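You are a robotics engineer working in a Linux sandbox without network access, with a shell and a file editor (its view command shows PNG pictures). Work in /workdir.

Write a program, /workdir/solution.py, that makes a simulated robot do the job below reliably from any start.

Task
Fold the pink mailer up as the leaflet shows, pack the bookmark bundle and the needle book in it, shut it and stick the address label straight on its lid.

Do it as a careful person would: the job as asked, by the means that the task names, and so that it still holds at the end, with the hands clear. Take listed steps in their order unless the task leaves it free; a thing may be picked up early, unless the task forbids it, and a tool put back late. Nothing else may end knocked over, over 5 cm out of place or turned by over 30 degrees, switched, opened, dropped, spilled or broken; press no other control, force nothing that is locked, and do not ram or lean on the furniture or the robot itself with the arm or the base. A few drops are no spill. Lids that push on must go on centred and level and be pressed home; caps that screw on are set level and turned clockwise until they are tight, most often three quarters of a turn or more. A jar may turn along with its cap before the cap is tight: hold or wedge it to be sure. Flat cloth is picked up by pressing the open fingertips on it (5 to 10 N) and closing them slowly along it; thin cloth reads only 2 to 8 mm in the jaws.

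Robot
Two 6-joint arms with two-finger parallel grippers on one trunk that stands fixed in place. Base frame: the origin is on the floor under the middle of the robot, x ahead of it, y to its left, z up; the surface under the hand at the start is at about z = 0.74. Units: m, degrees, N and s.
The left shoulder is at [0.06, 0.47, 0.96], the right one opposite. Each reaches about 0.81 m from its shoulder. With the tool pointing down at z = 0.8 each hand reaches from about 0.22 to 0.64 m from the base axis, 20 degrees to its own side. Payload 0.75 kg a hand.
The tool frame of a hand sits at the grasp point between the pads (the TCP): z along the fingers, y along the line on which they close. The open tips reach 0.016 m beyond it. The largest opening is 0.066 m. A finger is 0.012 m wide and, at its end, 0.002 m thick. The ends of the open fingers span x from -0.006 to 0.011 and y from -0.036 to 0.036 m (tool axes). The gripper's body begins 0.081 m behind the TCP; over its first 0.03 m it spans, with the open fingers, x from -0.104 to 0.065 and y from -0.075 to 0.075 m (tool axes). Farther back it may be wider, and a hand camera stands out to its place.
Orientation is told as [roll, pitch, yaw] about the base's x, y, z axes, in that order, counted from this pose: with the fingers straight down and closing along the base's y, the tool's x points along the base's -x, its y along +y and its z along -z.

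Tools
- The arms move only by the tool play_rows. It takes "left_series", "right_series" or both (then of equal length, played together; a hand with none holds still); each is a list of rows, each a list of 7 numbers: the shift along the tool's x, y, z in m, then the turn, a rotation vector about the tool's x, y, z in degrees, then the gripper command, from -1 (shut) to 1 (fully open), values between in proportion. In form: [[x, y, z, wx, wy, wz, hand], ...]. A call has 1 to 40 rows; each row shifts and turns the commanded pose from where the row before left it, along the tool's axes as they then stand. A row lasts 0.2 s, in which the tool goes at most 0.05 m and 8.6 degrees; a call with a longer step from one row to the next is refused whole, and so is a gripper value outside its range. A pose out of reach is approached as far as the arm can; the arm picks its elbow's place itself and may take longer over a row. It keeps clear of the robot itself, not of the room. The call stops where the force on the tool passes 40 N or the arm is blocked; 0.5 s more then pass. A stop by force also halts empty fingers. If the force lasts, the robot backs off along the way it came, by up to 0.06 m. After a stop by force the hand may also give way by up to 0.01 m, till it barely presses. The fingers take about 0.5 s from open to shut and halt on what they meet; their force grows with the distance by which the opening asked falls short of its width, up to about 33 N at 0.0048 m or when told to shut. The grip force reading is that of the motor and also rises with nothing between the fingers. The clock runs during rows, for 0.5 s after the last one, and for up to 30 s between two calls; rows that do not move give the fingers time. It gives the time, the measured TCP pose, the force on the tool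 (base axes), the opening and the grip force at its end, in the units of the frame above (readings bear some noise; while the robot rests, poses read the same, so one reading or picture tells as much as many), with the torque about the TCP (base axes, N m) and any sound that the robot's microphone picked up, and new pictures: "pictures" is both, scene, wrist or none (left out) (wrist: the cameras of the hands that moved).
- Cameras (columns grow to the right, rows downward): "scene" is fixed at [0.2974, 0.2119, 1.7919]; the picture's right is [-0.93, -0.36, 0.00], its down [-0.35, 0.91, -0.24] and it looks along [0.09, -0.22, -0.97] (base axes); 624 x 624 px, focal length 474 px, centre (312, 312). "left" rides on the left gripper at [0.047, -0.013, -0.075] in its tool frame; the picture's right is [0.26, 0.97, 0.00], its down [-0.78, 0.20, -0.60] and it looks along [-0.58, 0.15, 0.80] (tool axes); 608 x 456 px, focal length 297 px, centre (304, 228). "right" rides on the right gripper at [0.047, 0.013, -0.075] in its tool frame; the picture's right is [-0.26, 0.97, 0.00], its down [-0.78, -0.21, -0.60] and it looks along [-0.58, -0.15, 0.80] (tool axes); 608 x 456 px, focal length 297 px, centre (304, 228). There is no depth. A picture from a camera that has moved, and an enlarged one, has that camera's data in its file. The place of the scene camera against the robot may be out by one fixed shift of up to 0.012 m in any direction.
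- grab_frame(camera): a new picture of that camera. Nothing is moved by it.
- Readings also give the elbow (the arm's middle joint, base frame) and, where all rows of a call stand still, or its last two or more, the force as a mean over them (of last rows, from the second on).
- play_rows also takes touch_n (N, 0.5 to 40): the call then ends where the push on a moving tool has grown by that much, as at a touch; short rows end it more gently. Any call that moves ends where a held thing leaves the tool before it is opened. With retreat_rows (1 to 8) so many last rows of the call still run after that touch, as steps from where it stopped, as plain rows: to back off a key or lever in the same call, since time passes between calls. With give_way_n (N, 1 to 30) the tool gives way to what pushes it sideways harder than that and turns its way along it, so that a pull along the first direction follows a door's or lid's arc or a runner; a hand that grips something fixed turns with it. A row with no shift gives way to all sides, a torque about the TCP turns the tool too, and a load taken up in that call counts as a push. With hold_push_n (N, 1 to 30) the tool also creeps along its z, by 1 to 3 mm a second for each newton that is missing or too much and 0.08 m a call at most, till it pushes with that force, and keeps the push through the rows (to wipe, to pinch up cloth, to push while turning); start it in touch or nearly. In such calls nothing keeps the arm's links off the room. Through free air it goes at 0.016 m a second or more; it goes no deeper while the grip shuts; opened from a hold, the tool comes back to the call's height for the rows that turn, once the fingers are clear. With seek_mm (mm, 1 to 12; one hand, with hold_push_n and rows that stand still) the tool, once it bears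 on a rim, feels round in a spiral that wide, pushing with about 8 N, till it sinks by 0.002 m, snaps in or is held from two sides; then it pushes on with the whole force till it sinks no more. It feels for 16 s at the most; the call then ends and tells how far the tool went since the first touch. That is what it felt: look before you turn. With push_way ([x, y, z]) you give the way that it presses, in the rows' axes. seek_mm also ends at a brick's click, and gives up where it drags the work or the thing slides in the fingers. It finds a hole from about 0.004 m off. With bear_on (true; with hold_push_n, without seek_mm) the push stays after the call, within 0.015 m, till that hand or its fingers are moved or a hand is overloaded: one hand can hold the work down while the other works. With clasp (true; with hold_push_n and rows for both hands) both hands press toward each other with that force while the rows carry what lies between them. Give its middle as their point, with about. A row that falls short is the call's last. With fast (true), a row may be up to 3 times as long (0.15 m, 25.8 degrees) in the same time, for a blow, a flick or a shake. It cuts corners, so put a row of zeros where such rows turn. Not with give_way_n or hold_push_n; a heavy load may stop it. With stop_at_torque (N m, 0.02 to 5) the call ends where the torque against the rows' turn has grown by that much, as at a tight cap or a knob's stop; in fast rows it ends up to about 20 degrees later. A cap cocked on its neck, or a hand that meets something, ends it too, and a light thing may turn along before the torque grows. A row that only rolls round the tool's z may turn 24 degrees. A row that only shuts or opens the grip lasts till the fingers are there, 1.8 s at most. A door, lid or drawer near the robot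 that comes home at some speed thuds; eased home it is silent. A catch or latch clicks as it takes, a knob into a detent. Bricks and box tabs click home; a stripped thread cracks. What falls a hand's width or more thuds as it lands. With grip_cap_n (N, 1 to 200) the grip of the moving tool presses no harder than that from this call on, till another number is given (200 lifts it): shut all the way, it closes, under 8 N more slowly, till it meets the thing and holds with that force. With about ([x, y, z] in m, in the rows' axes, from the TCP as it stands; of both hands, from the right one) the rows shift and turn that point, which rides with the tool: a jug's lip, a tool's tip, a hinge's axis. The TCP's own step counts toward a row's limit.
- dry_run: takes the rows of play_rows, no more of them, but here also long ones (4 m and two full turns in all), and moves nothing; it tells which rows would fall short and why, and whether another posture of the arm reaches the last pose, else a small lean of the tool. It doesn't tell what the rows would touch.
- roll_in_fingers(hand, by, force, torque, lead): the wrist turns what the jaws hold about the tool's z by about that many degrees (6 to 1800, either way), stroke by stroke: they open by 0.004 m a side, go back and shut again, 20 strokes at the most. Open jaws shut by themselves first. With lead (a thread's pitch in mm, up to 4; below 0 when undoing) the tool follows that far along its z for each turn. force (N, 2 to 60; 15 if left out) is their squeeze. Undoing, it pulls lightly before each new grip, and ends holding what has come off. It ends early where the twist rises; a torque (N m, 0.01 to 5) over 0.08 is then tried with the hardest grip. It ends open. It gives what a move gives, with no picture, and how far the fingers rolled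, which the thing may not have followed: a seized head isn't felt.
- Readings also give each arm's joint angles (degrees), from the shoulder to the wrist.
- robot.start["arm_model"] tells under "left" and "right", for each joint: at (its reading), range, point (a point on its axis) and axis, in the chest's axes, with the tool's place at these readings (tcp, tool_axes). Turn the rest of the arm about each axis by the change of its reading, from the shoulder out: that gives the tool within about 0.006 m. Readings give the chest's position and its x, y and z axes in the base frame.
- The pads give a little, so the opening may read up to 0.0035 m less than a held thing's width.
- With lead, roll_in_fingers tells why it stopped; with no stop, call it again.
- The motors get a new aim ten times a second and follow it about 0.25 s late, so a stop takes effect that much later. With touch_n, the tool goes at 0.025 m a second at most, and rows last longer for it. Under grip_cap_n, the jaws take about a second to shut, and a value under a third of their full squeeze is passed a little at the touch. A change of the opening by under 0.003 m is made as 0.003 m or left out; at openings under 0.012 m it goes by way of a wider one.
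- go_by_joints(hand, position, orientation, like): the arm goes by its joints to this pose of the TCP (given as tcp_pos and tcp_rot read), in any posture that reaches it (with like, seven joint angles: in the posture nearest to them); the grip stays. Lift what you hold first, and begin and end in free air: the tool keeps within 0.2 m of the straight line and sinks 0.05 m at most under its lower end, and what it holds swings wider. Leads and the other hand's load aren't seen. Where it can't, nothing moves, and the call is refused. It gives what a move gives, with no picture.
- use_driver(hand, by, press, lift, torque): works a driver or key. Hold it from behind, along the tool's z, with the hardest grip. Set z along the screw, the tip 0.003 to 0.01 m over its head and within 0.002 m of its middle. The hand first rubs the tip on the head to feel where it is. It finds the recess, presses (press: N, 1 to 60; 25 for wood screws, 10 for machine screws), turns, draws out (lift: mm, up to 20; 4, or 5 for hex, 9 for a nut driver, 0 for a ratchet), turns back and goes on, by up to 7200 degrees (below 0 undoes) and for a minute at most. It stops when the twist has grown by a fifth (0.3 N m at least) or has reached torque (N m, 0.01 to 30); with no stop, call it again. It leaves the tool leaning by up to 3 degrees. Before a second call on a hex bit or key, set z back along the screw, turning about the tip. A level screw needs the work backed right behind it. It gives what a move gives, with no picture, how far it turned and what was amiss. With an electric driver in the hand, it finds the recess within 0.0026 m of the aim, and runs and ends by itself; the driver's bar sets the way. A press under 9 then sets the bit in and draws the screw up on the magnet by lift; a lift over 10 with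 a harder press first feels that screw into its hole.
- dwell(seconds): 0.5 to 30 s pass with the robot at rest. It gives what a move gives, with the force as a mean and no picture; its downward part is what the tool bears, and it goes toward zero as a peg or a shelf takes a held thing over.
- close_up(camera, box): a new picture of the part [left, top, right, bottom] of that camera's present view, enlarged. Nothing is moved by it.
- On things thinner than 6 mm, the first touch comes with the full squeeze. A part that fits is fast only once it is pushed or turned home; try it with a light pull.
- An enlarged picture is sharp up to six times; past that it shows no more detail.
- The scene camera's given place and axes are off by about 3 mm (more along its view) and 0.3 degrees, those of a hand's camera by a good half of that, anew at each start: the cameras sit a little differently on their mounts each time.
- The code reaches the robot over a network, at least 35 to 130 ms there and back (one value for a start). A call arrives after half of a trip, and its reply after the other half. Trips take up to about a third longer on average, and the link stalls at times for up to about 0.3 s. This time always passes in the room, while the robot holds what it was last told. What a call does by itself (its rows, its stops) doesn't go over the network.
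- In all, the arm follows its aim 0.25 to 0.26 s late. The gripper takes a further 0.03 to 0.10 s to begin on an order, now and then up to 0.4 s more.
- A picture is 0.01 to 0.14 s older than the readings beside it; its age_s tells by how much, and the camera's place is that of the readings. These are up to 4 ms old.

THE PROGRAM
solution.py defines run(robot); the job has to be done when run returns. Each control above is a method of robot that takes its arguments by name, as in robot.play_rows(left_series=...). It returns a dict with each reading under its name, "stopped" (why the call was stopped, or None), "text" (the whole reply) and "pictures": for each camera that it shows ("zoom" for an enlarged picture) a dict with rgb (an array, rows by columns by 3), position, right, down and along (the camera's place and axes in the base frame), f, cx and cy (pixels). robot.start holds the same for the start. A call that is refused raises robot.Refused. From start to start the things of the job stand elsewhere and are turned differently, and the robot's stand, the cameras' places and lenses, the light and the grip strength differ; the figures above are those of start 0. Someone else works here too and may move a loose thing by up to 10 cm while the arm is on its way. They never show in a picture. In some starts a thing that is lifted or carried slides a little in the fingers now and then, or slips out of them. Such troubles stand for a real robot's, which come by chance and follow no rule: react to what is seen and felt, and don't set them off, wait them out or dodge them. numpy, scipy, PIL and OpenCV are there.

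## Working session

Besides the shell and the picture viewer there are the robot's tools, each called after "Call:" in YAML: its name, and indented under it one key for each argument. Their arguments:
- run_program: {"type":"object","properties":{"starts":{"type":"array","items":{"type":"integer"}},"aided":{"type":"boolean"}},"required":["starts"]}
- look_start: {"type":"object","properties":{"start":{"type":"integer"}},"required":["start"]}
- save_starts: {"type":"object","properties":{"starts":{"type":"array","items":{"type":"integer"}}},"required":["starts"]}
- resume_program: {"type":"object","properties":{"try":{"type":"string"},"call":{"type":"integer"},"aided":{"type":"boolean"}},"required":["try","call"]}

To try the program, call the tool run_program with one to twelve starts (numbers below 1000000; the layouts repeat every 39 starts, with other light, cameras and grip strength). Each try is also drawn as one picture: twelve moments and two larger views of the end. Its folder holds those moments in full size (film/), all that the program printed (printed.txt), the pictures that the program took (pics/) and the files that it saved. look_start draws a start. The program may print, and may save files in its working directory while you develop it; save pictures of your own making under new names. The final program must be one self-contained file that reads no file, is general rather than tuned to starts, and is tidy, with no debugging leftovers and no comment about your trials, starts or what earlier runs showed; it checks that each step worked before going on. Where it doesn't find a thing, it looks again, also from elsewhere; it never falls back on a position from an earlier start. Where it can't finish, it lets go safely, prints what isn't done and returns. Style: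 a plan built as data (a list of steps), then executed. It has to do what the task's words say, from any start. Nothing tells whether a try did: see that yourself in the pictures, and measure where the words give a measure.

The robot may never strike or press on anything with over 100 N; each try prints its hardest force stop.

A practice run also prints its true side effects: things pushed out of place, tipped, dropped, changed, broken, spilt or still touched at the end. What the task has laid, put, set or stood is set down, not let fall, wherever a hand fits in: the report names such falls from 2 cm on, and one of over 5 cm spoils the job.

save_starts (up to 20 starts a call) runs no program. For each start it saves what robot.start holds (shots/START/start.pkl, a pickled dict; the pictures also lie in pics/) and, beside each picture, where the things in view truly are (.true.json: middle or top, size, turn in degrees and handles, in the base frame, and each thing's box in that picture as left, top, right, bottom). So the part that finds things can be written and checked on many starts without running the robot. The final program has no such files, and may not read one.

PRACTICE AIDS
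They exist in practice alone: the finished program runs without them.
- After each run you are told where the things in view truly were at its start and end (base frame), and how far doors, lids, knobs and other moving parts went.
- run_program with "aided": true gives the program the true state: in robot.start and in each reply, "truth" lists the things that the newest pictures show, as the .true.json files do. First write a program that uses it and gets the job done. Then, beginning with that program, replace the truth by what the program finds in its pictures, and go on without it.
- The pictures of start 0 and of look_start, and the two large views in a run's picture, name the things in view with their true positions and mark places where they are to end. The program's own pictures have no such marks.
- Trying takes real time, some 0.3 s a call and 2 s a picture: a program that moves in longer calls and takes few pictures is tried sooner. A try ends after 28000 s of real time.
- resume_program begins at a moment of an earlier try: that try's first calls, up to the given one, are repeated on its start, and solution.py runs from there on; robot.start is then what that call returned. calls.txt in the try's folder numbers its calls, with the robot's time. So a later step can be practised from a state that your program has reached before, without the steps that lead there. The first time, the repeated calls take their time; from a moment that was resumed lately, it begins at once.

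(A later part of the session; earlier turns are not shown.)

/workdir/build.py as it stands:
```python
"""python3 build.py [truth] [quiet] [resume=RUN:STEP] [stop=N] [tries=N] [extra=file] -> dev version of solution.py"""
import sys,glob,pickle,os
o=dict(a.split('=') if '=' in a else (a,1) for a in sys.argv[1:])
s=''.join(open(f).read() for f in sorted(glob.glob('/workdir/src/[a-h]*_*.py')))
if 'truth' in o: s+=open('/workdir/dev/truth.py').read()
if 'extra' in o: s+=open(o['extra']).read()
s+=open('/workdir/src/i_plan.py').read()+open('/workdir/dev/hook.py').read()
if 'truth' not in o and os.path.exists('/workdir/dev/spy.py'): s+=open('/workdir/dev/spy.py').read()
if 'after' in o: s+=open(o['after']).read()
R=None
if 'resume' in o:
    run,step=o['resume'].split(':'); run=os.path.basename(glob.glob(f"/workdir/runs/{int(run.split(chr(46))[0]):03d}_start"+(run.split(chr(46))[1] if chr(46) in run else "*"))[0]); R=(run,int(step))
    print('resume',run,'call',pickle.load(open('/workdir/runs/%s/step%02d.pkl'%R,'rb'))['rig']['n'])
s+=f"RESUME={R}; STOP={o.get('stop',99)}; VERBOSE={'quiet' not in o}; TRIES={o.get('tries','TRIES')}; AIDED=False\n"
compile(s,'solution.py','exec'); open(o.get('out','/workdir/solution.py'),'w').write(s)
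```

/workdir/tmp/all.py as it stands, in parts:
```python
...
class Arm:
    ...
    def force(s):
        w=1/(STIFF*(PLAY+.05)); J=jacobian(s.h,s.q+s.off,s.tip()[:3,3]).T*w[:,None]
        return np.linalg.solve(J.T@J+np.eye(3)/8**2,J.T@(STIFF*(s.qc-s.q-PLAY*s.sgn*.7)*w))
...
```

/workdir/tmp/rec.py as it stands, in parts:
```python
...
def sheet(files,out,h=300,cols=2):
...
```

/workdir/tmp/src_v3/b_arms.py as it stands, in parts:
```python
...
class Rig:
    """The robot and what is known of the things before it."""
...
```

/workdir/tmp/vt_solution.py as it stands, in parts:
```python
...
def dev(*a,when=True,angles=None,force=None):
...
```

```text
truly, parts that move: pink mailer right outer wall turns from 90 (shut) to 0 (open) degrees: -0 at the start, -7.2 to 90.7 on the way, 89.5 at the end; pink mailer right wall top turns from 90 (shut) to 0 (open) degrees: -0 at the start, -0.3 to 98.5 on the way, 93.7 at the end; pink mailer right back ear turns from 90 (shut) to 0 (open) degrees: 0 at the start, -57.2 to 166.1 on the way, 89.5 at the end; pink mailer right inner wall turns from 90 (shut) to 0 (open) degrees: -0 at the start, -0 to 110.7 on the way, 85.6 at the end; pink mailer right front ear turns from 90 (shut) to 0 (open) degrees: -0 at the start, -27.9 to 159.4 on the way, 89.4 at the end; pink mailer back wall turns from 90 (shut) to 0 (open) degrees: -0 at the start, -0 to 154.4 on the way, 91.2 at the end; pink mailer right lid wing turns from 90 (shut) to 0 (open) degrees: 0 at the start, 0 to 159.9 on the way, 93.9 at the end; pink mailer left inner wall turns from 90 (shut) to 0 (open) degrees: -0 at the start, -0 to 113.9 on the way, 85.7 at the end
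Done: find the things.
Done: raise the back wall.
Done: stand the back wall up.
Done: raise the front wall.
Done: stand the front wall up.
Done: fold the left front ear in.
Done: fold the left back ear in.
Done: raise the left side.
Done: roll the left side in and lock it.
Done: fold the right front ear in.
Done: fold the right back ear in.
Done: raise the right side.
Done: roll the right side in and lock it.
Done: bend the tuck flap.
Done: fold the right wing in.
Done: fold the left wing in.
Done: set the mailer out for packing.
Done: pack the bookmark bundle.
Done: pack the needle book.
Done: shut the lid.
Done: peel the label off its feeder.
Done: lay the label on the lid.
Done: let go of the label.
Done: rub the label down.
Done: take the hands away.

start 400: the program ran to its end; ended at 1392 s after 916 calls; force stops 0; side effects: none; picture: runs/118_start400/film.png
truly, at the start (base frame, m): pink mailer middle [0.313, 0.063, 0.741], turned -68.0 degrees; bookmark bundle middle [0.457, 0.465, 0.753], turned 25.0 degrees; pink mailer inside top [0.316, 0.064, 0.743], turned -68.0 degrees; needle book middle [0.499, 0.368, 0.753], turned 19.0 degrees; address label middle [0.365, -0.323, 0.815], turned -80.0 degrees; pink mailer right outer wall middle [0.357, -0.049, 0.741], turned to -0.0 degrees (shut 90.0, open 0.0); pink mailer right wall top middle [0.369, -0.08, 0.741], turned to -0.0 degrees (shut 90.0, open 0.0); pink mailer right back ear middle [0.427, -0.01, 0.741], turned to 0.0 degrees (shut 90.0, open 0.0); pink mailer right front ear middle [0.279, -0.069, 0.741], turned to -0.0 degrees (shut 90.0, open 0.0); pink mailer right inner wall middle [0.381, -0.11, 0.741], turned to -0.0 degrees (shut 90.0, open 0.0); pink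 mailer front wall middle [0.238, 0.033, 0.741], turned to 0.0 degrees (shut 90.0, open 0.0); pink mailer back wall middle [0.388, 0.092, 0.741], turned to -0.0 degrees (shut 90.0, open 0.0); pink mailer left lid wing middle [0.425, 0.216, 0.741], turned to 0.0 degrees (shut 90.0, open 0.0); pink mailer right lid wing middle [0.499, 0.028, 0.741], turned to 0.0 degrees (shut 90.0, open 0.0); white order tray middle [0.479, 0.414, 0.746], turned 23.0 degrees; pink mailer left back ear middle [0.346, 0.194, 0.741], turned to 0.0 degrees (shut 90.0, open 0.0)
truly, at the end (base frame, m): pink mailer middle [0.387, 0.038, 0.741], turned -81.0 degrees; address label middle [0.395, 0.02, 0.8], turned -81.0 degrees; label feeder middle [0.409, -0.316, 0.777], turned -80.0 degrees; white order tray middle [0.479, 0.414, 0.746], turned 23.0 degrees; pink mailer left wall top middle [0.373, 0.124, 0.801], turned to 89.3 degrees (shut 90.0, open 0.0); pink mailer left outer wall middle [0.372, 0.127, 0.771], turned to 89.5 degrees (shut 90.0, open 0.0); pink mailer left front ear middle [0.344, 0.119, 0.77], turned to 89.4 degrees (shut 90.0, open 0.0); pink mailer left inner wall middle [0.374, 0.12, 0.772], turned to 90.0 degrees (shut 90.0, open 0.0); pink mailer left lid wing middle [0.376, 0.114, 0.777], turned to 95.3 degrees (shut 90.0, open 0.0); yellow t-shirt middle [0.55, -0.579, 0.78], its own corners (two of the hem, then the upper outer ends) [[0.537, -0.61, 0.751], [0.547, -0.552, 0.747], [0.521, -0.494, 0.746], [0.604, -0.63, 0.746]], the middle of its top edge [0.554, -0.537, 0.791], 17% lying open; pink mailer right wall top middle [0.402, -0.049, 0.8], turned to 92.9 degrees (shut 90.0, open 0.0); pink mailer right front ear middle [0.373, -0.054, 0.77], turned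 to 89.4 degrees (shut 90.0, open 0.0); pink mailer lid middle [0.388, 0.038, 0.798], turned to 91.5 degrees (shut 90.0, open 0.0); pink mailer right outer wall middle [0.402, -0.052, 0.771], turned to 89.5 degrees (shut 90.0, open 0.0); pink mailer right inner wall middle [0.401, -0.045, 0.771], turned to 86.4 degrees (shut 90.0, open 0.0); pink mailer front wall middle [0.336, 0.029, 0.771], turned to 89.3 degrees (shut 90.0, open 0.0)
truly, parts that move: pink mailer right outer wall turns from 90 (shut) to 0 (open) degrees: -0 at the start, -2.7 to 90.5 on the way, 89.5 at the end; pink mailer right wall top turns from 90 (shut) to 0 (open) degrees: -0 at the start, -0.3 to 98.4 on the way, 92.9 at the end; pink mailer right back ear turns from 90 (shut) to 0 (open) degrees: 0 at the start, -62.3 to 159.4 on the way, 89.5 at the end; pink mailer right front ear turns from 90 (shut) to 0 (open) degrees: -0 at the start, -27.3 to 167.2 on the way, 89.4 at the end; pink mailer right inner wall turns from 90 (shut) to 0 (open) degrees: -0 at the start, -0 to 119 on the way, 86.4 at the end; pink mailer front wall turns from 90 (shut) to 0 (open) degrees: 0 at the start, 0 to 146.1 on the way, 89.3 at the end; pink mailer back wall turns from 90 (shut) to 0 (open) degrees: -0 at the start, -0.1 to 156 on the way, 91.1 at the end; pink mailer left lid wing turns from 90 (shut) to 0 (open) degrees: 0 at the start, 0 to 163.2 on the way, 95.3 at the end
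Done: find the things.
Done: raise the back wall.
Done: stand the back wall up.
Done: raise the front wall.
Done: stand the front wall up.
Done: fold the left front ear in.
Done: fold the left back ear in.
Done: raise the left side.
Done: roll the left side in and lock it.
Done: fold the right front ear in.
Done: fold the right back ear in.
Done: raise the right side.
Done: roll the right side in and lock it.
Done: bend the tuck flap.
Done: fold the right wing in.
Done: fold the left wing in.
Done: set the mailer out for packing.
Done: pack the bookmark bundle.
Done: pack the needle book.
Done: shut the lid.
Done: peel the label off its feeder.
Done: lay the label on the lid.
Done: let go of the label.
Done: rub the label down.
Done: take the hands away.

start 402: the program ran to its end; ended at 1218 s after 848 calls; force stops 0; side effects: none; picture: runs/118_start402/film.png
truly, at the start (base frame, m): pink mailer middle [0.293, -0.063, 0.741], turned -110.0 degrees; bookmark bundle middle [0.442, 0.339, 0.753], turned 97.0 degrees; pink mailer inside top [0.296, -0.064, 0.743], turned -110.0 degrees; needle book middle [0.547, 0.349, 0.753], turned 91.0 degrees; address label middle [0.387, -0.423, 0.815], turned -77.0 degrees; pink mailer left inner wall middle [0.355, 0.112, 0.741], turned to -0.0 degrees (shut 90.0, open 0.0); pink mailer left wall top middle [0.345, 0.081, 0.741], turned to -0.0 degrees (shut 90.0, open 0.0); pink mailer left outer wall middle [0.333, 0.051, 0.741], turned to -0.0 degrees (shut 90.0, open 0.0); pink mailer front wall middle [0.217, -0.036, 0.741], turned to 0.0 degrees (shut 90.0, open 0.0); pink mailer left front ear middle [0.255, 0.067, 0.741], turned to -0.0 degrees (shut 90.0, open 0.0); pink mailer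 back wall middle [0.369, -0.09, 0.741], turned to -0.0 degrees (shut 90.0, open 0.0); pink mailer right outer wall middle [0.252, -0.176, 0.741], turned to -0.0 degrees (shut 90.0, open 0.0); pink mailer right front ear middle [0.181, -0.139, 0.741], turned to -0.0 degrees (shut 90.0, open 0.0); pink mailer right back ear middle [0.33, -0.193, 0.741], turned to 0.0 degrees (shut 90.0, open 0.0); pink mailer right wall top middle [0.241, -0.207, 0.741], turned to -0.0 degrees (shut 90.0, open 0.0); pink mailer left back ear middle [0.405, 0.014, 0.741], turned to 0.0 degrees (shut 90.0, open 0.0)
truly, at the end (base frame, m): pink mailer middle [0.358, 0.021, 0.741], turned -77.0 degrees; address label middle [0.365, 0.003, 0.8], turned -78.0 degrees; label feeder middle [0.434, -0.413, 0.777], turned -77.0 degrees; white order tray middle [0.497, 0.344, 0.746], turned 95.0 degrees; pink mailer left wall top middle [0.338, 0.107, 0.8], turned to 92.9 degrees (shut 90.0, open 0.0); pink mailer left outer wall middle [0.338, 0.11, 0.771], turned to 89.5 degrees (shut 90.0, open 0.0); pink mailer left inner wall middle [0.339, 0.103, 0.771], turned to 86.4 degrees (shut 90.0, open 0.0); pink mailer left front ear middle [0.31, 0.1, 0.77], turned to 89.4 degrees (shut 90.0, open 0.0); pink mailer left lid wing middle [0.342, 0.097, 0.777], turned to 95.0 degrees (shut 90.0, open 0.0); yellow t-shirt middle [0.551, -0.629, 0.78], its own corners (two of the hem, then the upper outer ends) [[0.537, -0.66, 0.751], [0.547, -0.602, 0.747], [0.521, -0.544, 0.746], [0.604, -0.68, 0.746]], the middle of its top edge [0.554, -0.587, 0.791], 17% lying open; pink mailer right wall top middle [0.378, -0.064, 0.8], turned to 93.3 degrees (shut 90.0, open 0.0); pink mailer right front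 ear middle [0.349, -0.071, 0.77], turned to 89.4 degrees (shut 90.0, open 0.0); pink mailer right outer wall middle [0.379, -0.067, 0.771], turned to 89.5 degrees (shut 90.0, open 0.0); pink mailer right inner wall middle [0.377, -0.06, 0.771], turned to 86.0 degrees (shut 90.0, open 0.0); pink mailer right lid wing middle [0.377, -0.054, 0.777], turned to 93.7 degrees (shut 90.0, open 0.0); pink mailer lid middle [0.359, 0.022, 0.798], turned to 91.5 degrees (shut 90.0, open 0.0)
truly, parts that move: pink mailer left inner wall turns from 90 (shut) to 0 (open) degrees: -0 at the start, -0 to 110.2 on the way, 86.4 at the end; pink mailer left wall top turns from 90 (shut) to 0 (open) degrees: -0 at the start, -0.6 to 98.2 on the way, 92.9 at the end; pink mailer left outer wall turns from 90 (shut) to 0 (open) degrees: -0 at the start, -4.9 to 90.5 on the way, 89.5 at the end; pink mailer front wall turns from 90 (shut) to 0 (open) degrees: 0 at the start, 0 to 147.8 on the way, 89.3 at the end; pink mailer left front ear turns from 90 (shut) to 0 (open) degrees: -0 at the start, -32.9 to 163 on the way, 89.4 at the end; pink mailer back wall turns from 90 (shut) to 0 (open) degrees: -0 at the start, -0.1 to 155.1 on the way, 91.2 at the end; pink mailer right outer wall turns from 90 (shut) to 0 (open) degrees: -0 at the start, -7.9 to 90.6 on the way, 89.5 at the end; pink mailer right front ear turns from 90 (shut) to 0 (open) degrees: -0 at the start, -31.6 to 159.8 on the way, 89.4 at the end
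Done: find the things.
Done: raise the back wall.
Done: stand the back wall up.
Done: raise the front wall.
Done: stand the front wall up.
Done: fold the left front ear in.
Done: fold the left back ear in.
Done: raise the left side.
Done: roll the left side in and lock it.
Done: fold the right front ear in.
Done: fold the right back ear in.
Done: raise the right side.
Done: roll the right side in and lock it.
Done: bend the tuck flap.
Done: fold the right wing in.
Done: fold the left wing in.
Done: set the mailer out for packing.
Done: pack the bookmark bundle.
Done: pack the needle book.
Done: shut the lid.
Done: peel the label off its feeder.
Done: lay the label on the lid.
Done: let go of the label.
Done: rub the label down.
Done: take the hands away.

start 419: the program ran to its end; ended at 1241 s after 876 calls; force stops 0; side effects: none; picture: runs/118_start419/film.png
truly, at the start (base frame, m): pink mailer middle [0.287, 0.122, 0.741], turned -108.0 degrees; bookmark bundle middle [0.453, 0.372, 0.753], turned 127.0 degrees; pink mailer inside top [0.29, 0.12, 0.743], turned -108.0 degrees; needle book middle [0.539, 0.433, 0.753], turned 121.0 degrees; address label middle [0.331, -0.293, 0.815], turned -100.0 degrees; pink mailer right outer wall middle [0.249, 0.007, 0.741], turned to -0.0 degrees (shut 90.0, open 0.0); pink mailer right back ear middle [0.328, -0.008, 0.741], turned to 0.0 degrees (shut 90.0, open 0.0); pink mailer right wall top middle [0.239, -0.024, 0.741], turned to -0.0 degrees (shut 90.0, open 0.0); pink mailer right inner wall middle [0.229, -0.055, 0.741], turned to 0.0 degrees (shut 90.0, open 0.0); pink mailer back wall middle [0.364, 0.096, 0.741], turned to -0.0 degrees (shut 90.0, open 0.0); pink mailer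 right front ear middle [0.177, 0.042, 0.741], turned to -0.0 degrees (shut 90.0, open 0.0); pink mailer right lid wing middle [0.408, -0.024, 0.741], turned to 0.0 degrees (shut 90.0, open 0.0); pink mailer front wall middle [0.21, 0.147, 0.741], turned to 0.0 degrees (shut 90.0, open 0.0); pink mailer lid middle [0.439, 0.072, 0.741], turned to -0.0 degrees (shut 90.0, open 0.0); pink mailer left back ear middle [0.396, 0.201, 0.741], turned to 0.0 degrees (shut 90.0, open 0.0); pink mailer tuck flap middle [0.511, 0.048, 0.741], turned to -0.0 degrees (shut 90.0, open 0.0)
truly, at the end (base frame, m): pink mailer middle [0.383, 0.04, 0.741], turned -80.0 degrees; address label middle [0.391, 0.021, 0.8], turned -79.0 degrees; label feeder middle [0.378, -0.301, 0.777], turned -100.0 degrees; white order tray middle [0.498, 0.404, 0.746], turned 125.0 degrees; pink mailer left wall top middle [0.368, 0.126, 0.8], turned to 93.2 degrees (shut 90.0, open 0.0); yellow t-shirt middle [0.55, -0.529, 0.78], its own corners (two of the hem, then the upper outer ends) [[0.537, -0.56, 0.751], [0.547, -0.502, 0.747], [0.521, -0.444, 0.746], [0.604, -0.58, 0.746]], the middle of its top edge [0.554, -0.487, 0.791], 17% lying open; pink mailer left outer wall middle [0.367, 0.13, 0.771], turned to 89.5 degrees (shut 90.0, open 0.0); pink mailer left front ear middle [0.339, 0.121, 0.77], turned to 89.4 degrees (shut 90.0, open 0.0); pink mailer left inner wall middle [0.369, 0.122, 0.771], turned to 86.1 degrees (shut 90.0, open 0.0); pink mailer left lid wing middle [0.371, 0.117, 0.777], turned to 92.5 degrees (shut 90.0, open 0.0); pink mailer right wall top middle [0.399, -0.046, 0.8], turned to 92.5 degrees (shut 90.0, open 0.0); pink mailer right front ear middle [0.37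, -0.052, 0.77], turned to 89.4 degrees (shut 90.0, open 0.0); pink mailer right outer wall middle [0.399, -0.05, 0.771], turned to 89.5 degrees (shut 90.0, open 0.0); pink mailer lid middle [0.384, 0.04, 0.798], turned to 91.5 degrees (shut 90.0, open 0.0); pink mailer right inner wall middle [0.398, -0.043, 0.772], turned to 86.8 degrees (shut 90.0, open 0.0); pink mailer right lid wing middle [0.398, -0.036, 0.777], turned to 96.2 degrees (shut 90.0, open 0.0)
truly, parts that move: pink mailer right outer wall turns from 90 (shut) to 0 (open) degrees: -0 at the start, -6.9 to 90.6 on the way, 89.5 at the end; pink mailer right back ear turns from 90 (shut) to 0 (open) degrees: 0 at the start, -58.1 to 163.5 on the way, 89.5 at the end; pink mailer right wall top turns from 90 (shut) to 0 (open) degrees: -0 at the start, -0.3 to 98.4 on the way, 92.5 at the end; pink mailer right inner wall turns from 90 (shut) to 0 (open) degrees: 0 at the start, 0 to 109.1 on the way, 86.8 at the end; pink mailer back wall turns from 90 (shut) to 0 (open) degrees: -0 at the start, -0 to 154.7 on the way, 91.2 at the end; pink mailer right front ear turns from 90 (shut) to 0 (open) degrees: -0 at the start, -34.5 to 162.8 on the way, 89.4 at the end; pink mailer right lid wing turns from 90 (shut) to 0 (open) degrees: 0 at the start, -1.4 to 164.9 on the way, 96.2 at the end; pink mailer front wall turns from 90 (shut) to 0 (open) degrees: 0 at the start, 0 to 148.4 on the way, 89.3 at the end
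Done: find the things.
Done: raise the back wall.
Done: stand the back wall up.
Done: raise the front wall.
Done: stand the front wall up.
Done: fold the left front ear in.
Done: fold the left back ear in.
Done: raise the left side.
Done: roll the left side in and lock it.
Done: fold the right front ear in.
Done: fold the right back ear in.
Done: raise the right side.
Done: roll the right side in and lock it.
Done: bend the tuck flap.
Done: fold the right wing in.
Done: fold the left wing in.
Done: set the mailer out for packing.
Done: pack the bookmark bundle.
Done: pack the needle book.
Done: shut the lid.
Done: peel the label off its feeder.
Done: lay the label on the lid.
Done: let go of the label.
Done: rub the label down.
Done: take the hands away.

start 426: the program ran to its end; ended at 1369 s after 972 calls; force stops 1, the hardest at 40 N; side effects: none; picture: runs/118_start426/film.png
truly, at the start (base frame, m): pink mailer middle [0.238, 0.094, 0.741], turned -64.0 degrees; bookmark bundle middle [0.374, 0.381, 0.753], turned 86.0 degrees; pink mailer inside top [0.242, 0.096, 0.743], turned -64.0 degrees; needle book middle [0.478, 0.37, 0.753], turned 80.0 degrees; address label middle [0.313, -0.281, 0.815], turned -83.0 degrees; white order tray middle [0.429, 0.375, 0.746], turned 84.0 degrees; pink mailer right outer wall middle [0.291, -0.014, 0.741], turned to -0.0 degrees (shut 90.0, open 0.0); pink mailer right wall top middle [0.306, -0.044, 0.741], turned to -0.0 degrees (shut 90.0, open 0.0); pink mailer right inner wall middle [0.32, -0.072, 0.741], turned to -0.0 degrees (shut 90.0, open 0.0); pink mailer right back ear middle [0.358, 0.03, 0.741], turned to 0.0 degrees (shut 90.0, open 0.0); pink mailer right front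 ear middle [0.215, -0.04, 0.741], turned to -0.0 degrees (shut 90.0, open 0.0); pink mailer back wall middle [0.311, 0.13, 0.741], turned to -0.0 degrees (shut 90.0, open 0.0); pink mailer front wall middle [0.166, 0.058, 0.741], turned to 0.0 degrees (shut 90.0, open 0.0); pink mailer right lid wing middle [0.427, 0.074, 0.741], turned to 0.0 degrees (shut 90.0, open 0.0); pink mailer left lid wing middle [0.338, 0.255, 0.741], turned to 0.0 degrees (shut 90.0, open 0.0); pink mailer lid middle [0.382, 0.165, 0.741], turned to -0.0 degrees (shut 90.0, open 0.0)
truly, at the end (base frame, m): pink mailer middle [0.377, 0.032, 0.741], turned -79.0 degrees; address label middle [0.382, 0.011, 0.8], turned -79.0 degrees; label feeder middle [0.361, -0.276, 0.777], turned -83.0 degrees; white order tray middle [0.429, 0.375, 0.746], turned 84.0 degrees; yellow t-shirt middle [0.5, -0.53, 0.78], its own corners (two of the hem, then the upper outer ends) [[0.487, -0.56, 0.751], [0.496, -0.502, 0.747], [0.471, -0.444, 0.746], [0.554, -0.58, 0.746]], the middle of its top edge [0.504, -0.487, 0.791], 17% lying open; pink mailer left wall top middle [0.361, 0.118, 0.8], turned to 93.1 degrees (shut 90.0, open 0.0); pink mailer left outer wall middle [0.36, 0.121, 0.771], turned to 89.5 degrees (shut 90.0, open 0.0); pink mailer left front ear middle [0.332, 0.112, 0.77], turned to 89.4 degrees (shut 90.0, open 0.0); pink mailer left inner wall middle [0.362, 0.114, 0.771], turned to 86.2 degrees (shut 90.0, open 0.0); pink mailer left lid wing middle [0.364, 0.108, 0.777], turned to 96.0 degrees (shut 90.0, open 0.0); cream sewing basket middle [0.602, -0.522, 0.767], turned -90.0 degrees; pink mailer right wall top middle [0.394, -0.054, 0.8], turned to 93.5 degrees (shut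 90.0, open 0.0); pink mailer right front ear middle [0.365, -0.06, 0.77], turned to 89.4 degrees (shut 90.0, open 0.0); pink mailer right outer wall middle [0.395, -0.058, 0.771], turned to 89.5 degrees (shut 90.0, open 0.0); pink mailer right inner wall middle [0.393, -0.051, 0.771], turned to 85.8 degrees (shut 90.0, open 0.0); pink mailer right lid wing middle [0.393, -0.044, 0.777], turned to 95.4 degrees (shut 90.0, open 0.0)
truly, parts that move: pink mailer right outer wall turns from 90 (shut) to 0 (open) degrees: -0 at the start, -6 to 90.6 on the way, 89.5 at the end; pink mailer right wall top turns from 90 (shut) to 0 (open) degrees: -0 at the start, -0.3 to 98.4 on the way, 93.5 at the end; pink mailer right inner wall turns from 90 (shut) to 0 (open) degrees: -0 at the start, -0 to 119.1 on the way, 85.8 at the end; pink mailer right back ear turns from 90 (shut) to 0 (open) degrees: 0 at the start, -56.9 to 160.1 on the way, 89.5 at the end; pink mailer right front ear turns from 90 (shut) to 0 (open) degrees: -0 at the start, -33 to 162.7 on the way, 89.4 at the end; pink mailer back wall turns from 90 (shut) to 0 (open) degrees: -0 at the start, -0.1 to 154.4 on the way, 91.2 at the end; pink mailer front wall turns from 90 (shut) to 0 (open) degrees: 0 at the start, 0 to 148.1 on the way, 89.3 at the end; pink mailer right lid wing turns from 90 (shut) to 0 (open) degrees: 0 at the start, -0.6 to 162.2 on the way, 95.4 at the end
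Done: find the things.
Trouble: a hand was stopped.
Trouble: the mailer has moved.
Done: raise the back wall.
Done: stand the back wall up.
Done: raise the front wall.
Done: stand the front wall up.
Done: fold the left front ear in.
Done: fold the left back ear in.
Done: raise the left side.
Done: roll the left side in and lock it.
Done: fold the right front ear in.
Done: fold the right back ear in.
Done: raise the right side.
Done: roll the right side in and lock it.
Done: bend the tuck flap.
Done: fold the right wing in.
Done: fold the left wing in.
Done: set the mailer out for packing.
Done: pack the bookmark bundle.
Done: pack the needle book.
Done: shut the lid.
Done: peel the label off its feeder.
Done: lay the label on the lid.
Done: let go of the label.
Done: rub the label down.
Done: take the hands away.

start 427: the program ran to its end; ended at 1298 s after 890 calls; force stops 0; side effects: none; picture: runs/118_start427/film.png
truly, at the start (base frame, m): pink mailer middle [0.285, -0.029, 0.741], turned -83.0 degrees; bookmark bundle middle [0.393, 0.352, 0.753], turned 109.0 degrees; pink mailer inside top [0.289, -0.029, 0.743], turned -83.0 degrees; needle book middle [0.493, 0.383, 0.753], turned 103.0 degrees; address label middle [0.387, -0.335, 0.815], turned -108.0 degrees; pink mailer front wall middle [0.205, -0.039, 0.741], turned to 0.0 degrees (shut 90.0, open 0.0); pink mailer right outer wall middle [0.299, -0.149, 0.741], turned to -0.0 degrees (shut 90.0, open 0.0); pink mailer back wall middle [0.366, -0.02, 0.741], turned to -0.0 degrees (shut 90.0, open 0.0); pink mailer left inner wall middle [0.263, 0.155, 0.741], turned to -0.0 degrees (shut 90.0, open 0.0); pink mailer right front ear middle [0.219, -0.148, 0.741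], turned to -0.0 degrees (shut 90.0, open 0.0); pink mailer right back ear middle [0.377, -0.129, 0.741], turned to 0.0 degrees (shut 90.0, open 0.0); pink mailer left back ear middle [0.351, 0.089, 0.741], turned to 0.0 degrees (shut 90.0, open 0.0); pink mailer left wall top middle [0.267, 0.123, 0.741], turned to -0.0 degrees (shut 90.0, open 0.0); pink mailer right wall top middle [0.303, -0.182, 0.741], turned to -0.0 degrees (shut 90.0, open 0.0); pink mailer left lid wing middle [0.433, 0.09, 0.741], turned to 0.0 degrees (shut 90.0, open 0.0); pink mailer left outer wall middle [0.271, 0.09, 0.741], turned to -0.0 degrees (shut 90.0, open 0.0)
truly, at the end (base frame, m): pink mailer middle [0.375, 0.035, 0.741], turned -79.0 degrees; address label middle [0.384, 0.015, 0.8], turned -79.0 degrees; label feeder middle [0.433, -0.35, 0.777], turned -108.0 degrees; white order tray middle [0.446, 0.368, 0.746], turned 107.0 degrees; pink mailer left wall top middle [0.357, 0.121, 0.8], turned to 93.5 degrees (shut 90.0, open 0.0); pink mailer left outer wall middle [0.357, 0.124, 0.771], turned to 89.5 degrees (shut 90.0, open 0.0); pink mailer left front ear middle [0.329, 0.115, 0.77], turned to 89.4 degrees (shut 90.0, open 0.0); pink mailer left inner wall middle [0.358, 0.117, 0.771], turned to 85.8 degrees (shut 90.0, open 0.0); pink mailer left lid wing middle [0.36, 0.112, 0.777], turned to 92.4 degrees (shut 90.0, open 0.0); yellow t-shirt middle [0.55, -0.63, 0.78], its own corners (two of the hem, then the upper outer ends) [[0.537, -0.66, 0.751], [0.546, -0.602, 0.747], [0.521, -0.544, 0.746], [0.604, -0.68, 0.746]], the middle of its top edge [0.554, -0.587, 0.791], 17% lying open; pink mailer right wall top middle [0.392, -0.051, 0.801], turned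 to 87.8 degrees (shut 90.0, open 0.0); pink mailer right front ear middle [0.363, -0.057, 0.77], turned to 89.4 degrees (shut 90.0, open 0.0); pink mailer right outer wall middle [0.392, -0.055, 0.771], turned to 89.5 degrees (shut 90.0, open 0.0); pink mailer right inner wall middle [0.391, -0.048, 0.772], turned to 91.5 degrees (shut 90.0, open 0.0); pink mailer lid middle [0.375, 0.035, 0.798], turned to 91.5 degrees (shut 90.0, open 0.0); pink mailer right lid wing middle [0.391, -0.042, 0.777], turned to 92.7 degrees (shut 90.0, open 0.0)
truly, parts that move: pink mailer front wall turns from 90 (shut) to 0 (open) degrees: 0 at the start, 0 to 145 on the way, 89.3 at the end; pink mailer right outer wall turns from 90 (shut) to 0 (open) degrees: -0 at the start, -8.1 to 90.6 on the way, 89.5 at the end; pink mailer back wall turns from 90 (shut) to 0 (open) degrees: -0 at the start, -0.1 to 155.5 on the way, 91.2 at the end; pink mailer left inner wall turns from 90 (shut) to 0 (open) degrees: -0 at the start, -0 to 110.9 on the way, 85.8 at the end; pink mailer right front ear turns from 90 (shut) to 0 (open) degrees: -0 at the start, -24 to 159.1 on the way, 89.4 at the end; pink mailer right back ear turns from 90 (shut) to 0 (open) degrees: 0 at the start, -60.6 to 165.6 on the way, 89.5 at the end; pink mailer left back ear turns from 90 (shut) to 0 (open) degrees: 0 at the start, -60.6 to 160.3 on the way, 89.5 at the end; pink mailer left wall top turns from 90 (shut) to 0 (open) degrees: -0 at the start, -0.5 to 97.9 on the way, 93.5 at the end
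Done: find the things.
Done: raise the back wall.
Done: stand the back wall up.
Done: raise the front wall.
Done: stand the front wall up.
Done: fold the left front ear in.
Done: fold the left back ear in.
Done: raise the left side.
Done: roll the left side in and lock it.
Done: fold the right front ear in.
Done: fold the right back ear in.
Done: raise the right side.
Done: roll the right side in and lock it.
Done: bend the tuck flap.
Done: fold the right wing in.
Done: fold the left wing in.
Done: set the mailer out for packing.
Done: pack the bookmark bundle.
Done: pack the needle book.
Done: shut the lid.
Done: peel the label off its feeder.
Done: lay the label on the lid.
Done: let go of the label.
Done: rub the label down.
Done: take the hands away.
```

```bash
cd /workdir && python3 tmp/ends.py 118; sed -n 22,52p runs/118_start426/calls.txt | cut -c1-160; ls runs/118_start426/pics | sed -n 14,40p | tr '\n' ' '
```

```text
22 30.8 s grab_frame
23 32.1 s close_up
24 32.3 s grab_frame
25 32.4 s grab_frame
26 32.5 s close_up
27 32.6 s grab_frame
28 32.7 s grab_frame
29 34.6 s close_up
30 34.8 s grab_frame
31 34.9 s grab_frame
32 37.0 s play_rows
33 39.6 s play_rows
34 40.5 s play_rows
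35 40.6 s close_up
36 40.7 s grab_frame
37 40.8 s grab_frame
38 42.8 s play_rows
39 43.9 s play_rows
40 47.9 s play_rows
41 48.8 s play_rows
42 49.8 s play_rows
43 50.7 s play_rows
44 50.8 s close_up
45 50.9 s grab_frame
46 51.0 s grab_frame
47 53.0 s play_rows
48 54.1 s play_rows
49 55.7 s play_rows
50 57.2 s play_rows
51 57.3 s close_up
52 57.4 s grab_frame
008_right.png 011_left.json 011_left.png 012_right.json 012_right.png 015_left.json 015_left.png 016_right.json 016_right.png 019_left.json 019_left.png 020_right.json 020_right.png 024_zoom.json 024_zoom.png 025_left.json 025_left.png 026_zoom.json 026_zoom.png 027_right.json 027_right.png 028_zoom.json 028_zoom.png 029_left.json 029_left.png 030_right.json 030_right.png 
```

View /workdir/tmp/sheet.png

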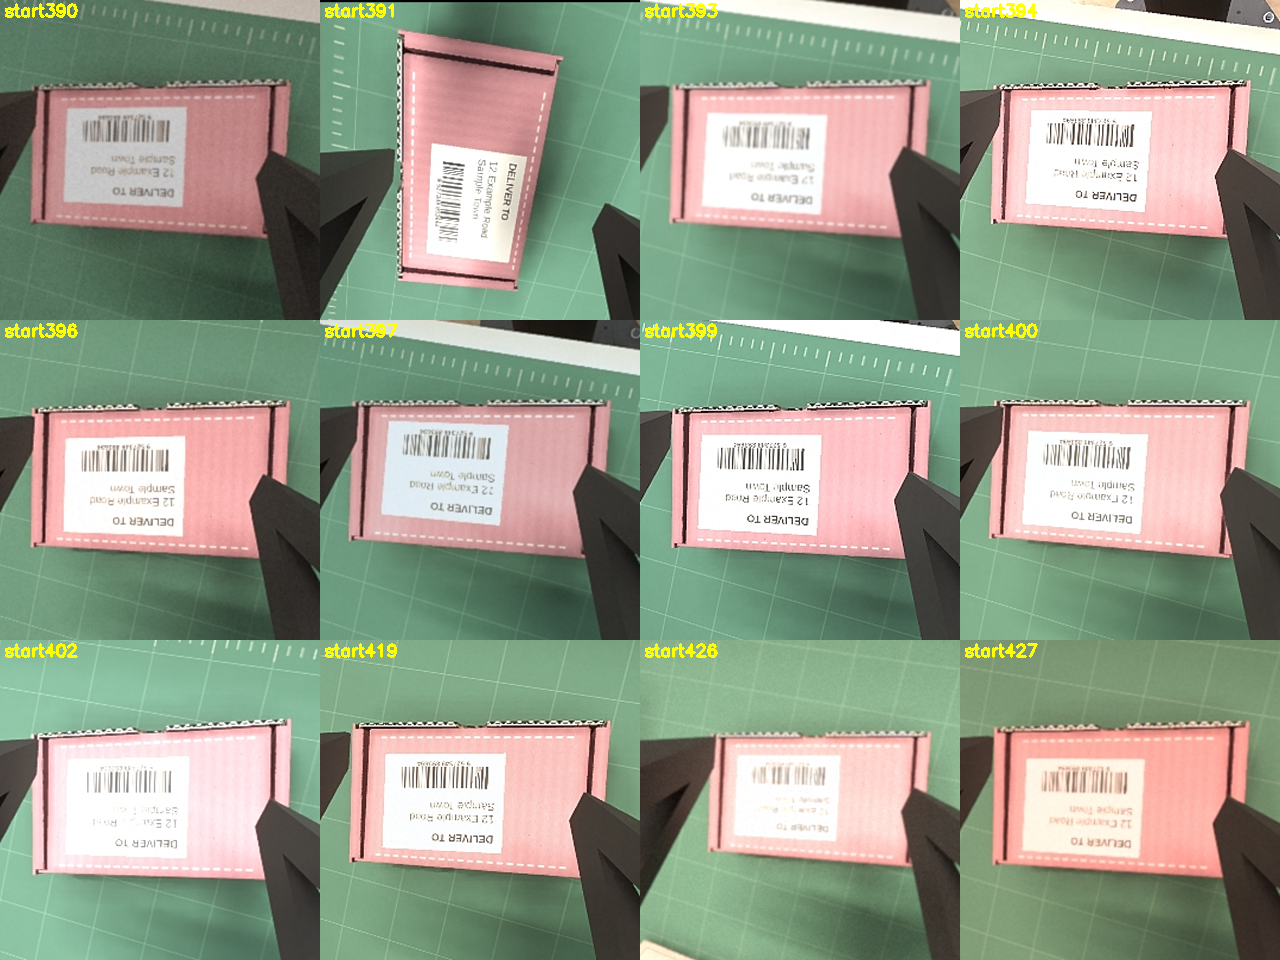

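View /workdir/tmp/sheet2.png

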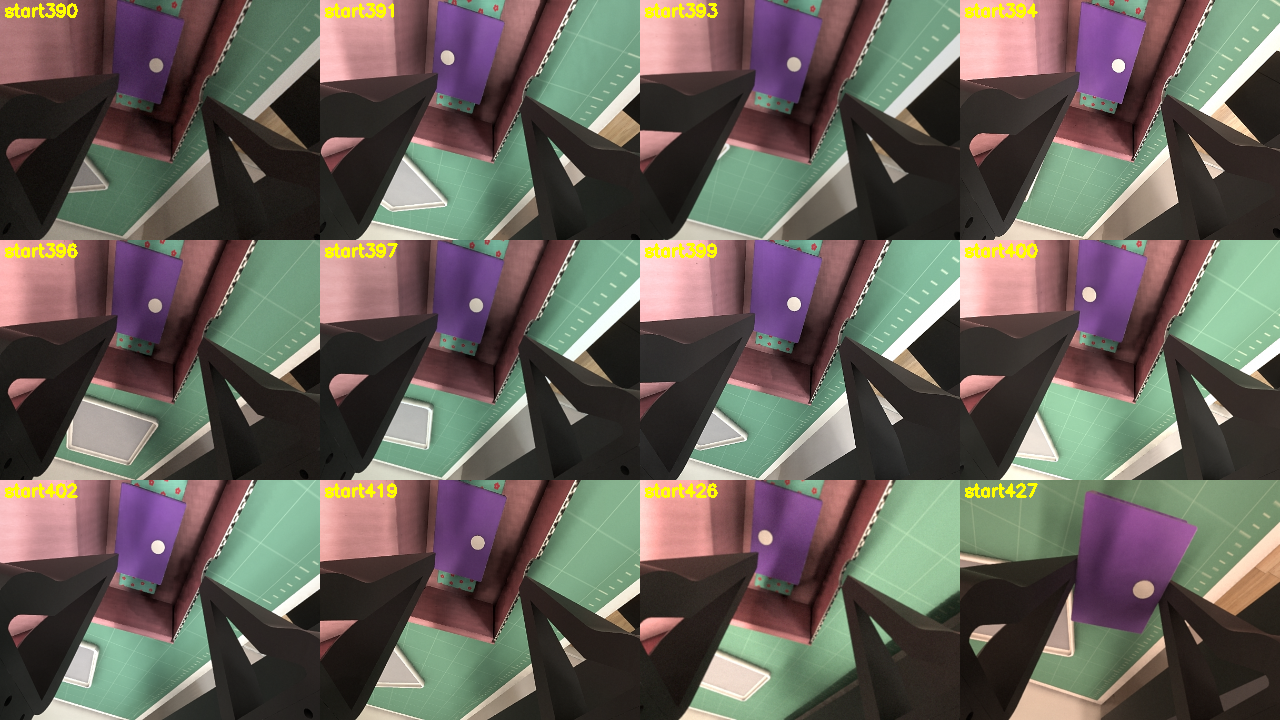

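```bash
cd /workdir && cat tmp/ends.py | tail -15 | cut -c1-220; python3 - <<'EOF'
import glob,cv2,numpy as np
fs=sorted(glob.glob('/workdir/runs/118_start427/pics/*_left.png'))
def purple(f):
    h=cv2.cvtColor(cv2.imread(f),cv2.COLOR_BGR2HSV); return int(((h[...,0]>125)&(h[...,0]<155)&(h[...,1]>90)).sum())
idx=[i for i,f in enumerate(fs) if i>len(fs)-30 and purple(f)>1500]
print([(fs[i][-12:],purple(fs[i])) for i in idx])
ims=[cv2.resize(cv2.imread(fs[i]),(320,240)) for i in idx[-4:]]
z=sorted(glob.glob('/workdir/runs/118_start426/pics/*_zoom.png'))
z=[f for f in z if 26<=int(f.split('/')[-1][:3])<=46]; print([f[-12:] for f in z])
ims2=[cv2.resize(cv2.imread(f),(320,240)) for f in z[1:5]]
while len(ims)<4: ims.append(ims[0]*0)
cv2.imwrite('/workdir/tmp/sheet.png',np.vstack([np.hstack(ims),np.hstack(ims2)]))
EOF
sed -n 1,22p runs/108_start190/log.txt | cut -c1-140 | tail -10; grep -l "stop: " runs/{099,106,108,116}_*/log.txt | xargs grep -H "stop: " | grep -v "left the tool" | cut -c1-160; grep -n "def slide\|def drag" -A16 src/f_hold.py | cut -c1-270
```

```text
def purple(im):
    f=cv2.GaussianBlur(im.astype('f4'),(0,0),1); b,g,r=np.log(f+12).transpose(2,0,1); return ((r+b-2*g>.35)&(r<b)&(f.max(2)>50)).sum()
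A=[];B=[]
for d in sorted(glob.glob(f'/workdir/runs/{int(sys.argv[1]):03d}_start*')):
    def key(p): return int(os.path.basename(p).split('_')[0])
    L=sorted(glob.glob(d+'/pics/*_left.png'),key=key); Z=sorted(glob.glob(d+'/pics/*_zoom.png'),key=key)
    a=cv2.resize(pinkbox(cv2.imread(L[-1])),(320,320),interpolation=cv2.INTER_CUBIC)
    best=None
    for p in L[::-1][:40]:
        im=cv2.imread(p)
        if purple(im)>4500: best=im; break
    b=cv2.resize(best if best is not None else np.zeros((456,608,3),'u1'),(320,240))
    for im,out in((a,A),(b,B)): cv2.putText(im,d.split('_')[-1],(4,16),0,.55,(0,255,255),2); out.append(im)
for ims,name in((A,'sheet'),(B,'sheet2')):
    ims+= [np.zeros_like(ims[0])]*(-len(ims)%4); cv2.imwrite(f'/workdir/tmp/{name}.png',np.vstack([np.hstack(ims[i:i+4]) for i in range(0,len(ims),4)]))
[('773_left.png', 1839), ('776_left.png', 1794), ('779_left.png', 1814), ('783_left.png', 10060), ('802_left.png', 1700), ('805_left.png', 1747), ('808_left.png', 23445), ('818_left.png', 39029), ('823_left.png', 18146), ('825_left.png', 18119)]
['026_zoom.png', '028_zoom.png', '031_zoom.png', '034_zoom.png', '042_zoom.png']
20 31 find tray 0.83
22 31 thing feeder err(-3.6,-1.5,1.0) z815 0
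22 31 find feeder 0.75
25 31 look (-0.2,0.4,0.0) err(-2.5,1.8,0.2) 1967/28
25 31 == 1 raise the back wall
28 31 look (-0.0,0.1,-0.0) err(-2.5,1.8,0.2) 1936/36 back=-1/-0(e-1,s1) lid=1/-0(e1,s1)
31 31 look (-0.0,-0.0,0.0) err(-2.5,1.8,0.2) 1980/28
31 31 place 18 [305.  80.] -80
31 31 spot left 16 ((170, 0, 3), 15, 80, 90)
37 42 look (0.0,-0.2,0.0) err(-2.5,1.6,0.3) 1515/36
46:def drag(rig,hands,goal):
47-    """Slides the mailer over the mat with these hands, which pull against the friction of their own push."""
48-    start=rig.mailer; length,angle=apart(start,goal); shares=np.linspace(0,1,int(max(length/10,angle/3))+4)[1:]; states={h:[] for h in hands}
49-    for h in hands:
50-        arm=rig.arm[h]; grip=inv(start)@arm.goal(); q=arm.q_wanted; way=((goal-start)@grip)[:3,3]; pull=-.45*arm.force[2]*way/(np.linalg.norm(way)+3)
51-        for t in shares:
52-            q=arm.solve(between(start,goal,t)@grip,q); states[h].append((q,arm.width,arm.force+pull))
53-    rig.mailer=goal; rig.play(states,wait=2)
54-    for h in hands: dev('dragged',h,force=h)
55-def best_spot(rig,h,spots,folds,goal=None):
56-    """A spot for shut fingers that keeps the hand clear of the card with these folds, and that it can take to goal."""
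57-    card=at(rig.mailer,card_points(folds)); raised=cKDTree(np.vstack([card[card[:,2]>TABLE+12],[0,0,0]]))
58-    def rate(spot):
59-        T=stand(rig.mailer,SIDE[h],*spot); end=T if goal is None else stand(goal,SIDE[h],*spot)
60-        return min(ease(rig,h,[up(T,40),T,end],width=0)[0],ease(rig,h,[T],raised,width=0)[0])
61-    rating,spot=first_good(spots,rate); dev('spot',h,round(rating),spot); dev('tight spot',h,round(rating),spot,when=rating<8)
62-    return spot
--
64:def slide(rig,goal):
65-    """Both hands press on the flat sides of the blank and slide it to goal."""
66-    for h in HANDS: park(rig,h)
67-    for h in HANDS: spot=best_spot(rig,h,SLIDE_SPOTS,rig.folds,goal); hold_floor(rig,h,spot,14,[stand(goal,SIDE[h],*spot)])
68-    drag(rig,HANDS,goal)
69-    for h in HANDS: let_go(rig,h)
70-def make_room(rig,work,holder=None):
71-    """Moves the mailer, if need be, to where there is room for the work: by the holder's wall, if that stands."""
72-    look(rig)
73-    for _ in range(2):
74-        rating,goal=place_for(rig,work+([(holder,[wall_grip(np.eye(4),SIDE[holder])])] if holder else []))
75-        dev('place',round(rating),goal[:2,3],round(yaw_of(goal)),when=goal is not rig.mailer); dev('tight place',round(rating),when=rating<9)
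76-        if goal is rig.mailer: return
77-        if holder: hold_wall(rig,holder); rig.move(holder,Push(1)); drag(rig,[holder],goal); rig.move(holder,Push(22))
78-        else: slide(rig,goal)
79-        look(rig,slack=4); length,angle=apart(goal,rig.mailer)
80-        if length<8 and angle<3: return
```

View /workdir/tmp/sheet.png

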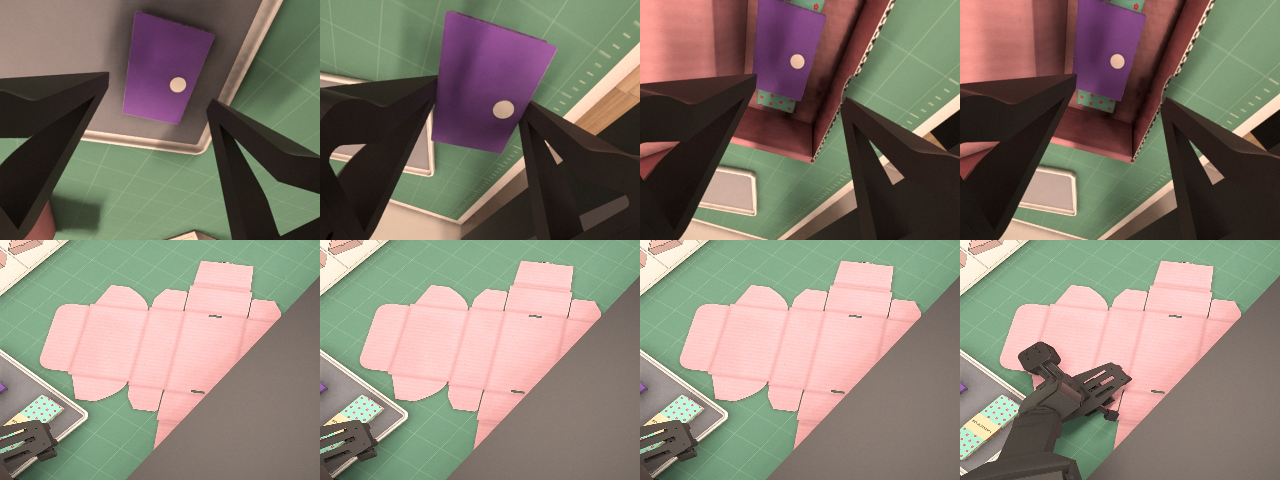

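```bash
cd /workdir && cat > tmp/force.py <<'EOF'
_c3=Rig.call
def _call3(s,name,**k):
    r=_c3(s,name,**k)
    if name=='play_rows' and any(a.force.any() for a in s.arm.values()):
        dev('F',len(k.get('left_series',k.get('right_series'))),r['left_contact_force'],r['right_contact_force'],'want',*[a.force.round() for a in s.arm.values()],*[a.q.round() for a in s.arm.values()],(r['stopped'] or '')[:200])
    return r
Rig.call=_call3
EOF
python3 build.py quiet stop=2 after=tmp/force.py
```

```text
(no output)
```

Call:
run_program:
  starts: [426]
  aided: true

```text
start 426: the program ran to its end; ended at 154 s after 125 calls; force stops 1, the hardest at 40 N; side effects: order box is still touched; picture: runs/119_start426/film.png
truly, at the start (base frame, m): pink mailer middle [0.238, 0.094, 0.741], turned -64.0 degrees; bookmark bundle middle [0.374, 0.381, 0.753], turned 86.0 degrees; pink mailer inside top [0.242, 0.096, 0.743], turned -64.0 degrees; needle book middle [0.478, 0.37, 0.753], turned 80.0 degrees; address label middle [0.313, -0.281, 0.815], turned -83.0 degrees; white order tray middle [0.429, 0.375, 0.746], turned 84.0 degrees; pink mailer right outer wall middle [0.291, -0.014, 0.741], turned to -0.0 degrees (shut 90.0, open 0.0); pink mailer right wall top middle [0.306, -0.044, 0.741], turned to -0.0 degrees (shut 90.0, open 0.0); pink mailer right inner wall middle [0.32, -0.072, 0.741], turned to -0.0 degrees (shut 90.0, open 0.0); pink mailer right back ear middle [0.358, 0.03, 0.741], turned to 0.0 degrees (shut 90.0, open 0.0); pink mailer right front ear middle [0.215, -0.04, 0.741], turned to -0.0 degrees (shut 90.0, open 0.0); pink mailer back wall middle [0.311, 0.13, 0.741], turned to -0.0 degrees (shut 90.0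, open 0.0); pink mailer front wall middle [0.166, 0.058, 0.741], turned to 0.0 degrees (shut 90.0, open 0.0); pink mailer right lid wing middle [0.427, 0.074, 0.741], turned to 0.0 degrees (shut 90.0, open 0.0); pink mailer left lid wing middle [0.338, 0.255, 0.741], turned to 0.0 degrees (shut 90.0, open 0.0); pink mailer lid middle [0.382, 0.165, 0.741], turned to -0.0 degrees (shut 90.0, open 0.0)
truly, at the end (base frame, m): pink mailer middle [0.302, 0.022, 0.741], turned -86.0 degrees; bookmark bundle middle [0.374, 0.381, 0.753], turned 86.0 degrees; pink mailer inside top [0.306, 0.022, 0.743], turned -86.0 degrees; needle book middle [0.478, 0.37, 0.753], turned 80.0 degrees; address label middle [0.313, -0.281, 0.815], turned -83.0 degrees; pink mailer left lid wing middle [0.438, 0.131, 0.801], turned to 13.5 degrees (shut 90.0, open 0.0); pink mailer front wall middle [0.222, 0.016, 0.742], turned to 0.3 degrees (shut 90.0, open 0.0); pink mailer left back ear middle [0.371, 0.136, 0.756], turned to 0.2 degrees (shut 90.0, open 0.0); pink mailer back wall middle [0.379, 0.027, 0.757], turned to 30.5 degrees (shut 90.0, open 0.0); pink mailer right outer wall middle [0.311, -0.099, 0.742], turned to 0.0 degrees (shut 90.0, open 0.0); pink mailer right front ear middle [0.231, -0.094, 0.742], turned to 0.0 degrees (shut 90.0, open 0.0); pink mailer right back ear middle [0.385, -0.083, 0.756], turned to 0.2 degrees (shut 90.0, open 0.0); pink mailer left wall top middle [0.292, 0.175, 0.742], turned to 1.0 degrees (shut 90.0, open 0.0); pink mailer left inner wall middle [0.29, 0.206, 0.742], turned to 0.0 degrees (shut 90.0, open 0.0); pink mailer left outer wall middle [0.294, 0.142, 0.742], turned to 0.1 degrees (shut 90.0, open 0.0); pink mailer right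 wall top middle [0.313, -0.131, 0.742], turned to 0.4 degrees (shut 90.0, open 0.0)
truly, parts that move: pink mailer right outer wall turns from 90 (shut) to 0 (open) degrees: -0 at the start, -0.1 to 0.1 on the way, 0 at the end; pink mailer right wall top turns from 90 (shut) to 0 (open) degrees: -0 at the start, -0 to 0.5 on the way, 0.4 at the end; pink mailer right inner wall turns from 90 (shut) to 0 (open) degrees: -0 at the start, -0 to -0 on the way, 0 at the end; pink mailer right back ear turns from 90 (shut) to 0 (open) degrees: 0 at the start, 0 to 0.2 on the way, 0.2 at the end; pink mailer right front ear turns from 90 (shut) to 0 (open) degrees: -0 at the start, -0 to -0 on the way, 0 at the end; pink mailer back wall turns from 90 (shut) to 0 (open) degrees: -0 at the start, -0.2 to 73.3 on the way, 30.5 at the end; pink mailer front wall turns from 90 (shut) to 0 (open) degrees: 0 at the start, 0 to 0.3 on the way, 0.3 at the end; pink mailer right lid wing turns from 90 (shut) to 0 (open) degrees: 0 at the start, 0 to 0.1 on the way, 0.1 at the end
Trouble: a hand was stopped.
Trouble: the mailer has moved.
calls 125 sim 154 real 101
```

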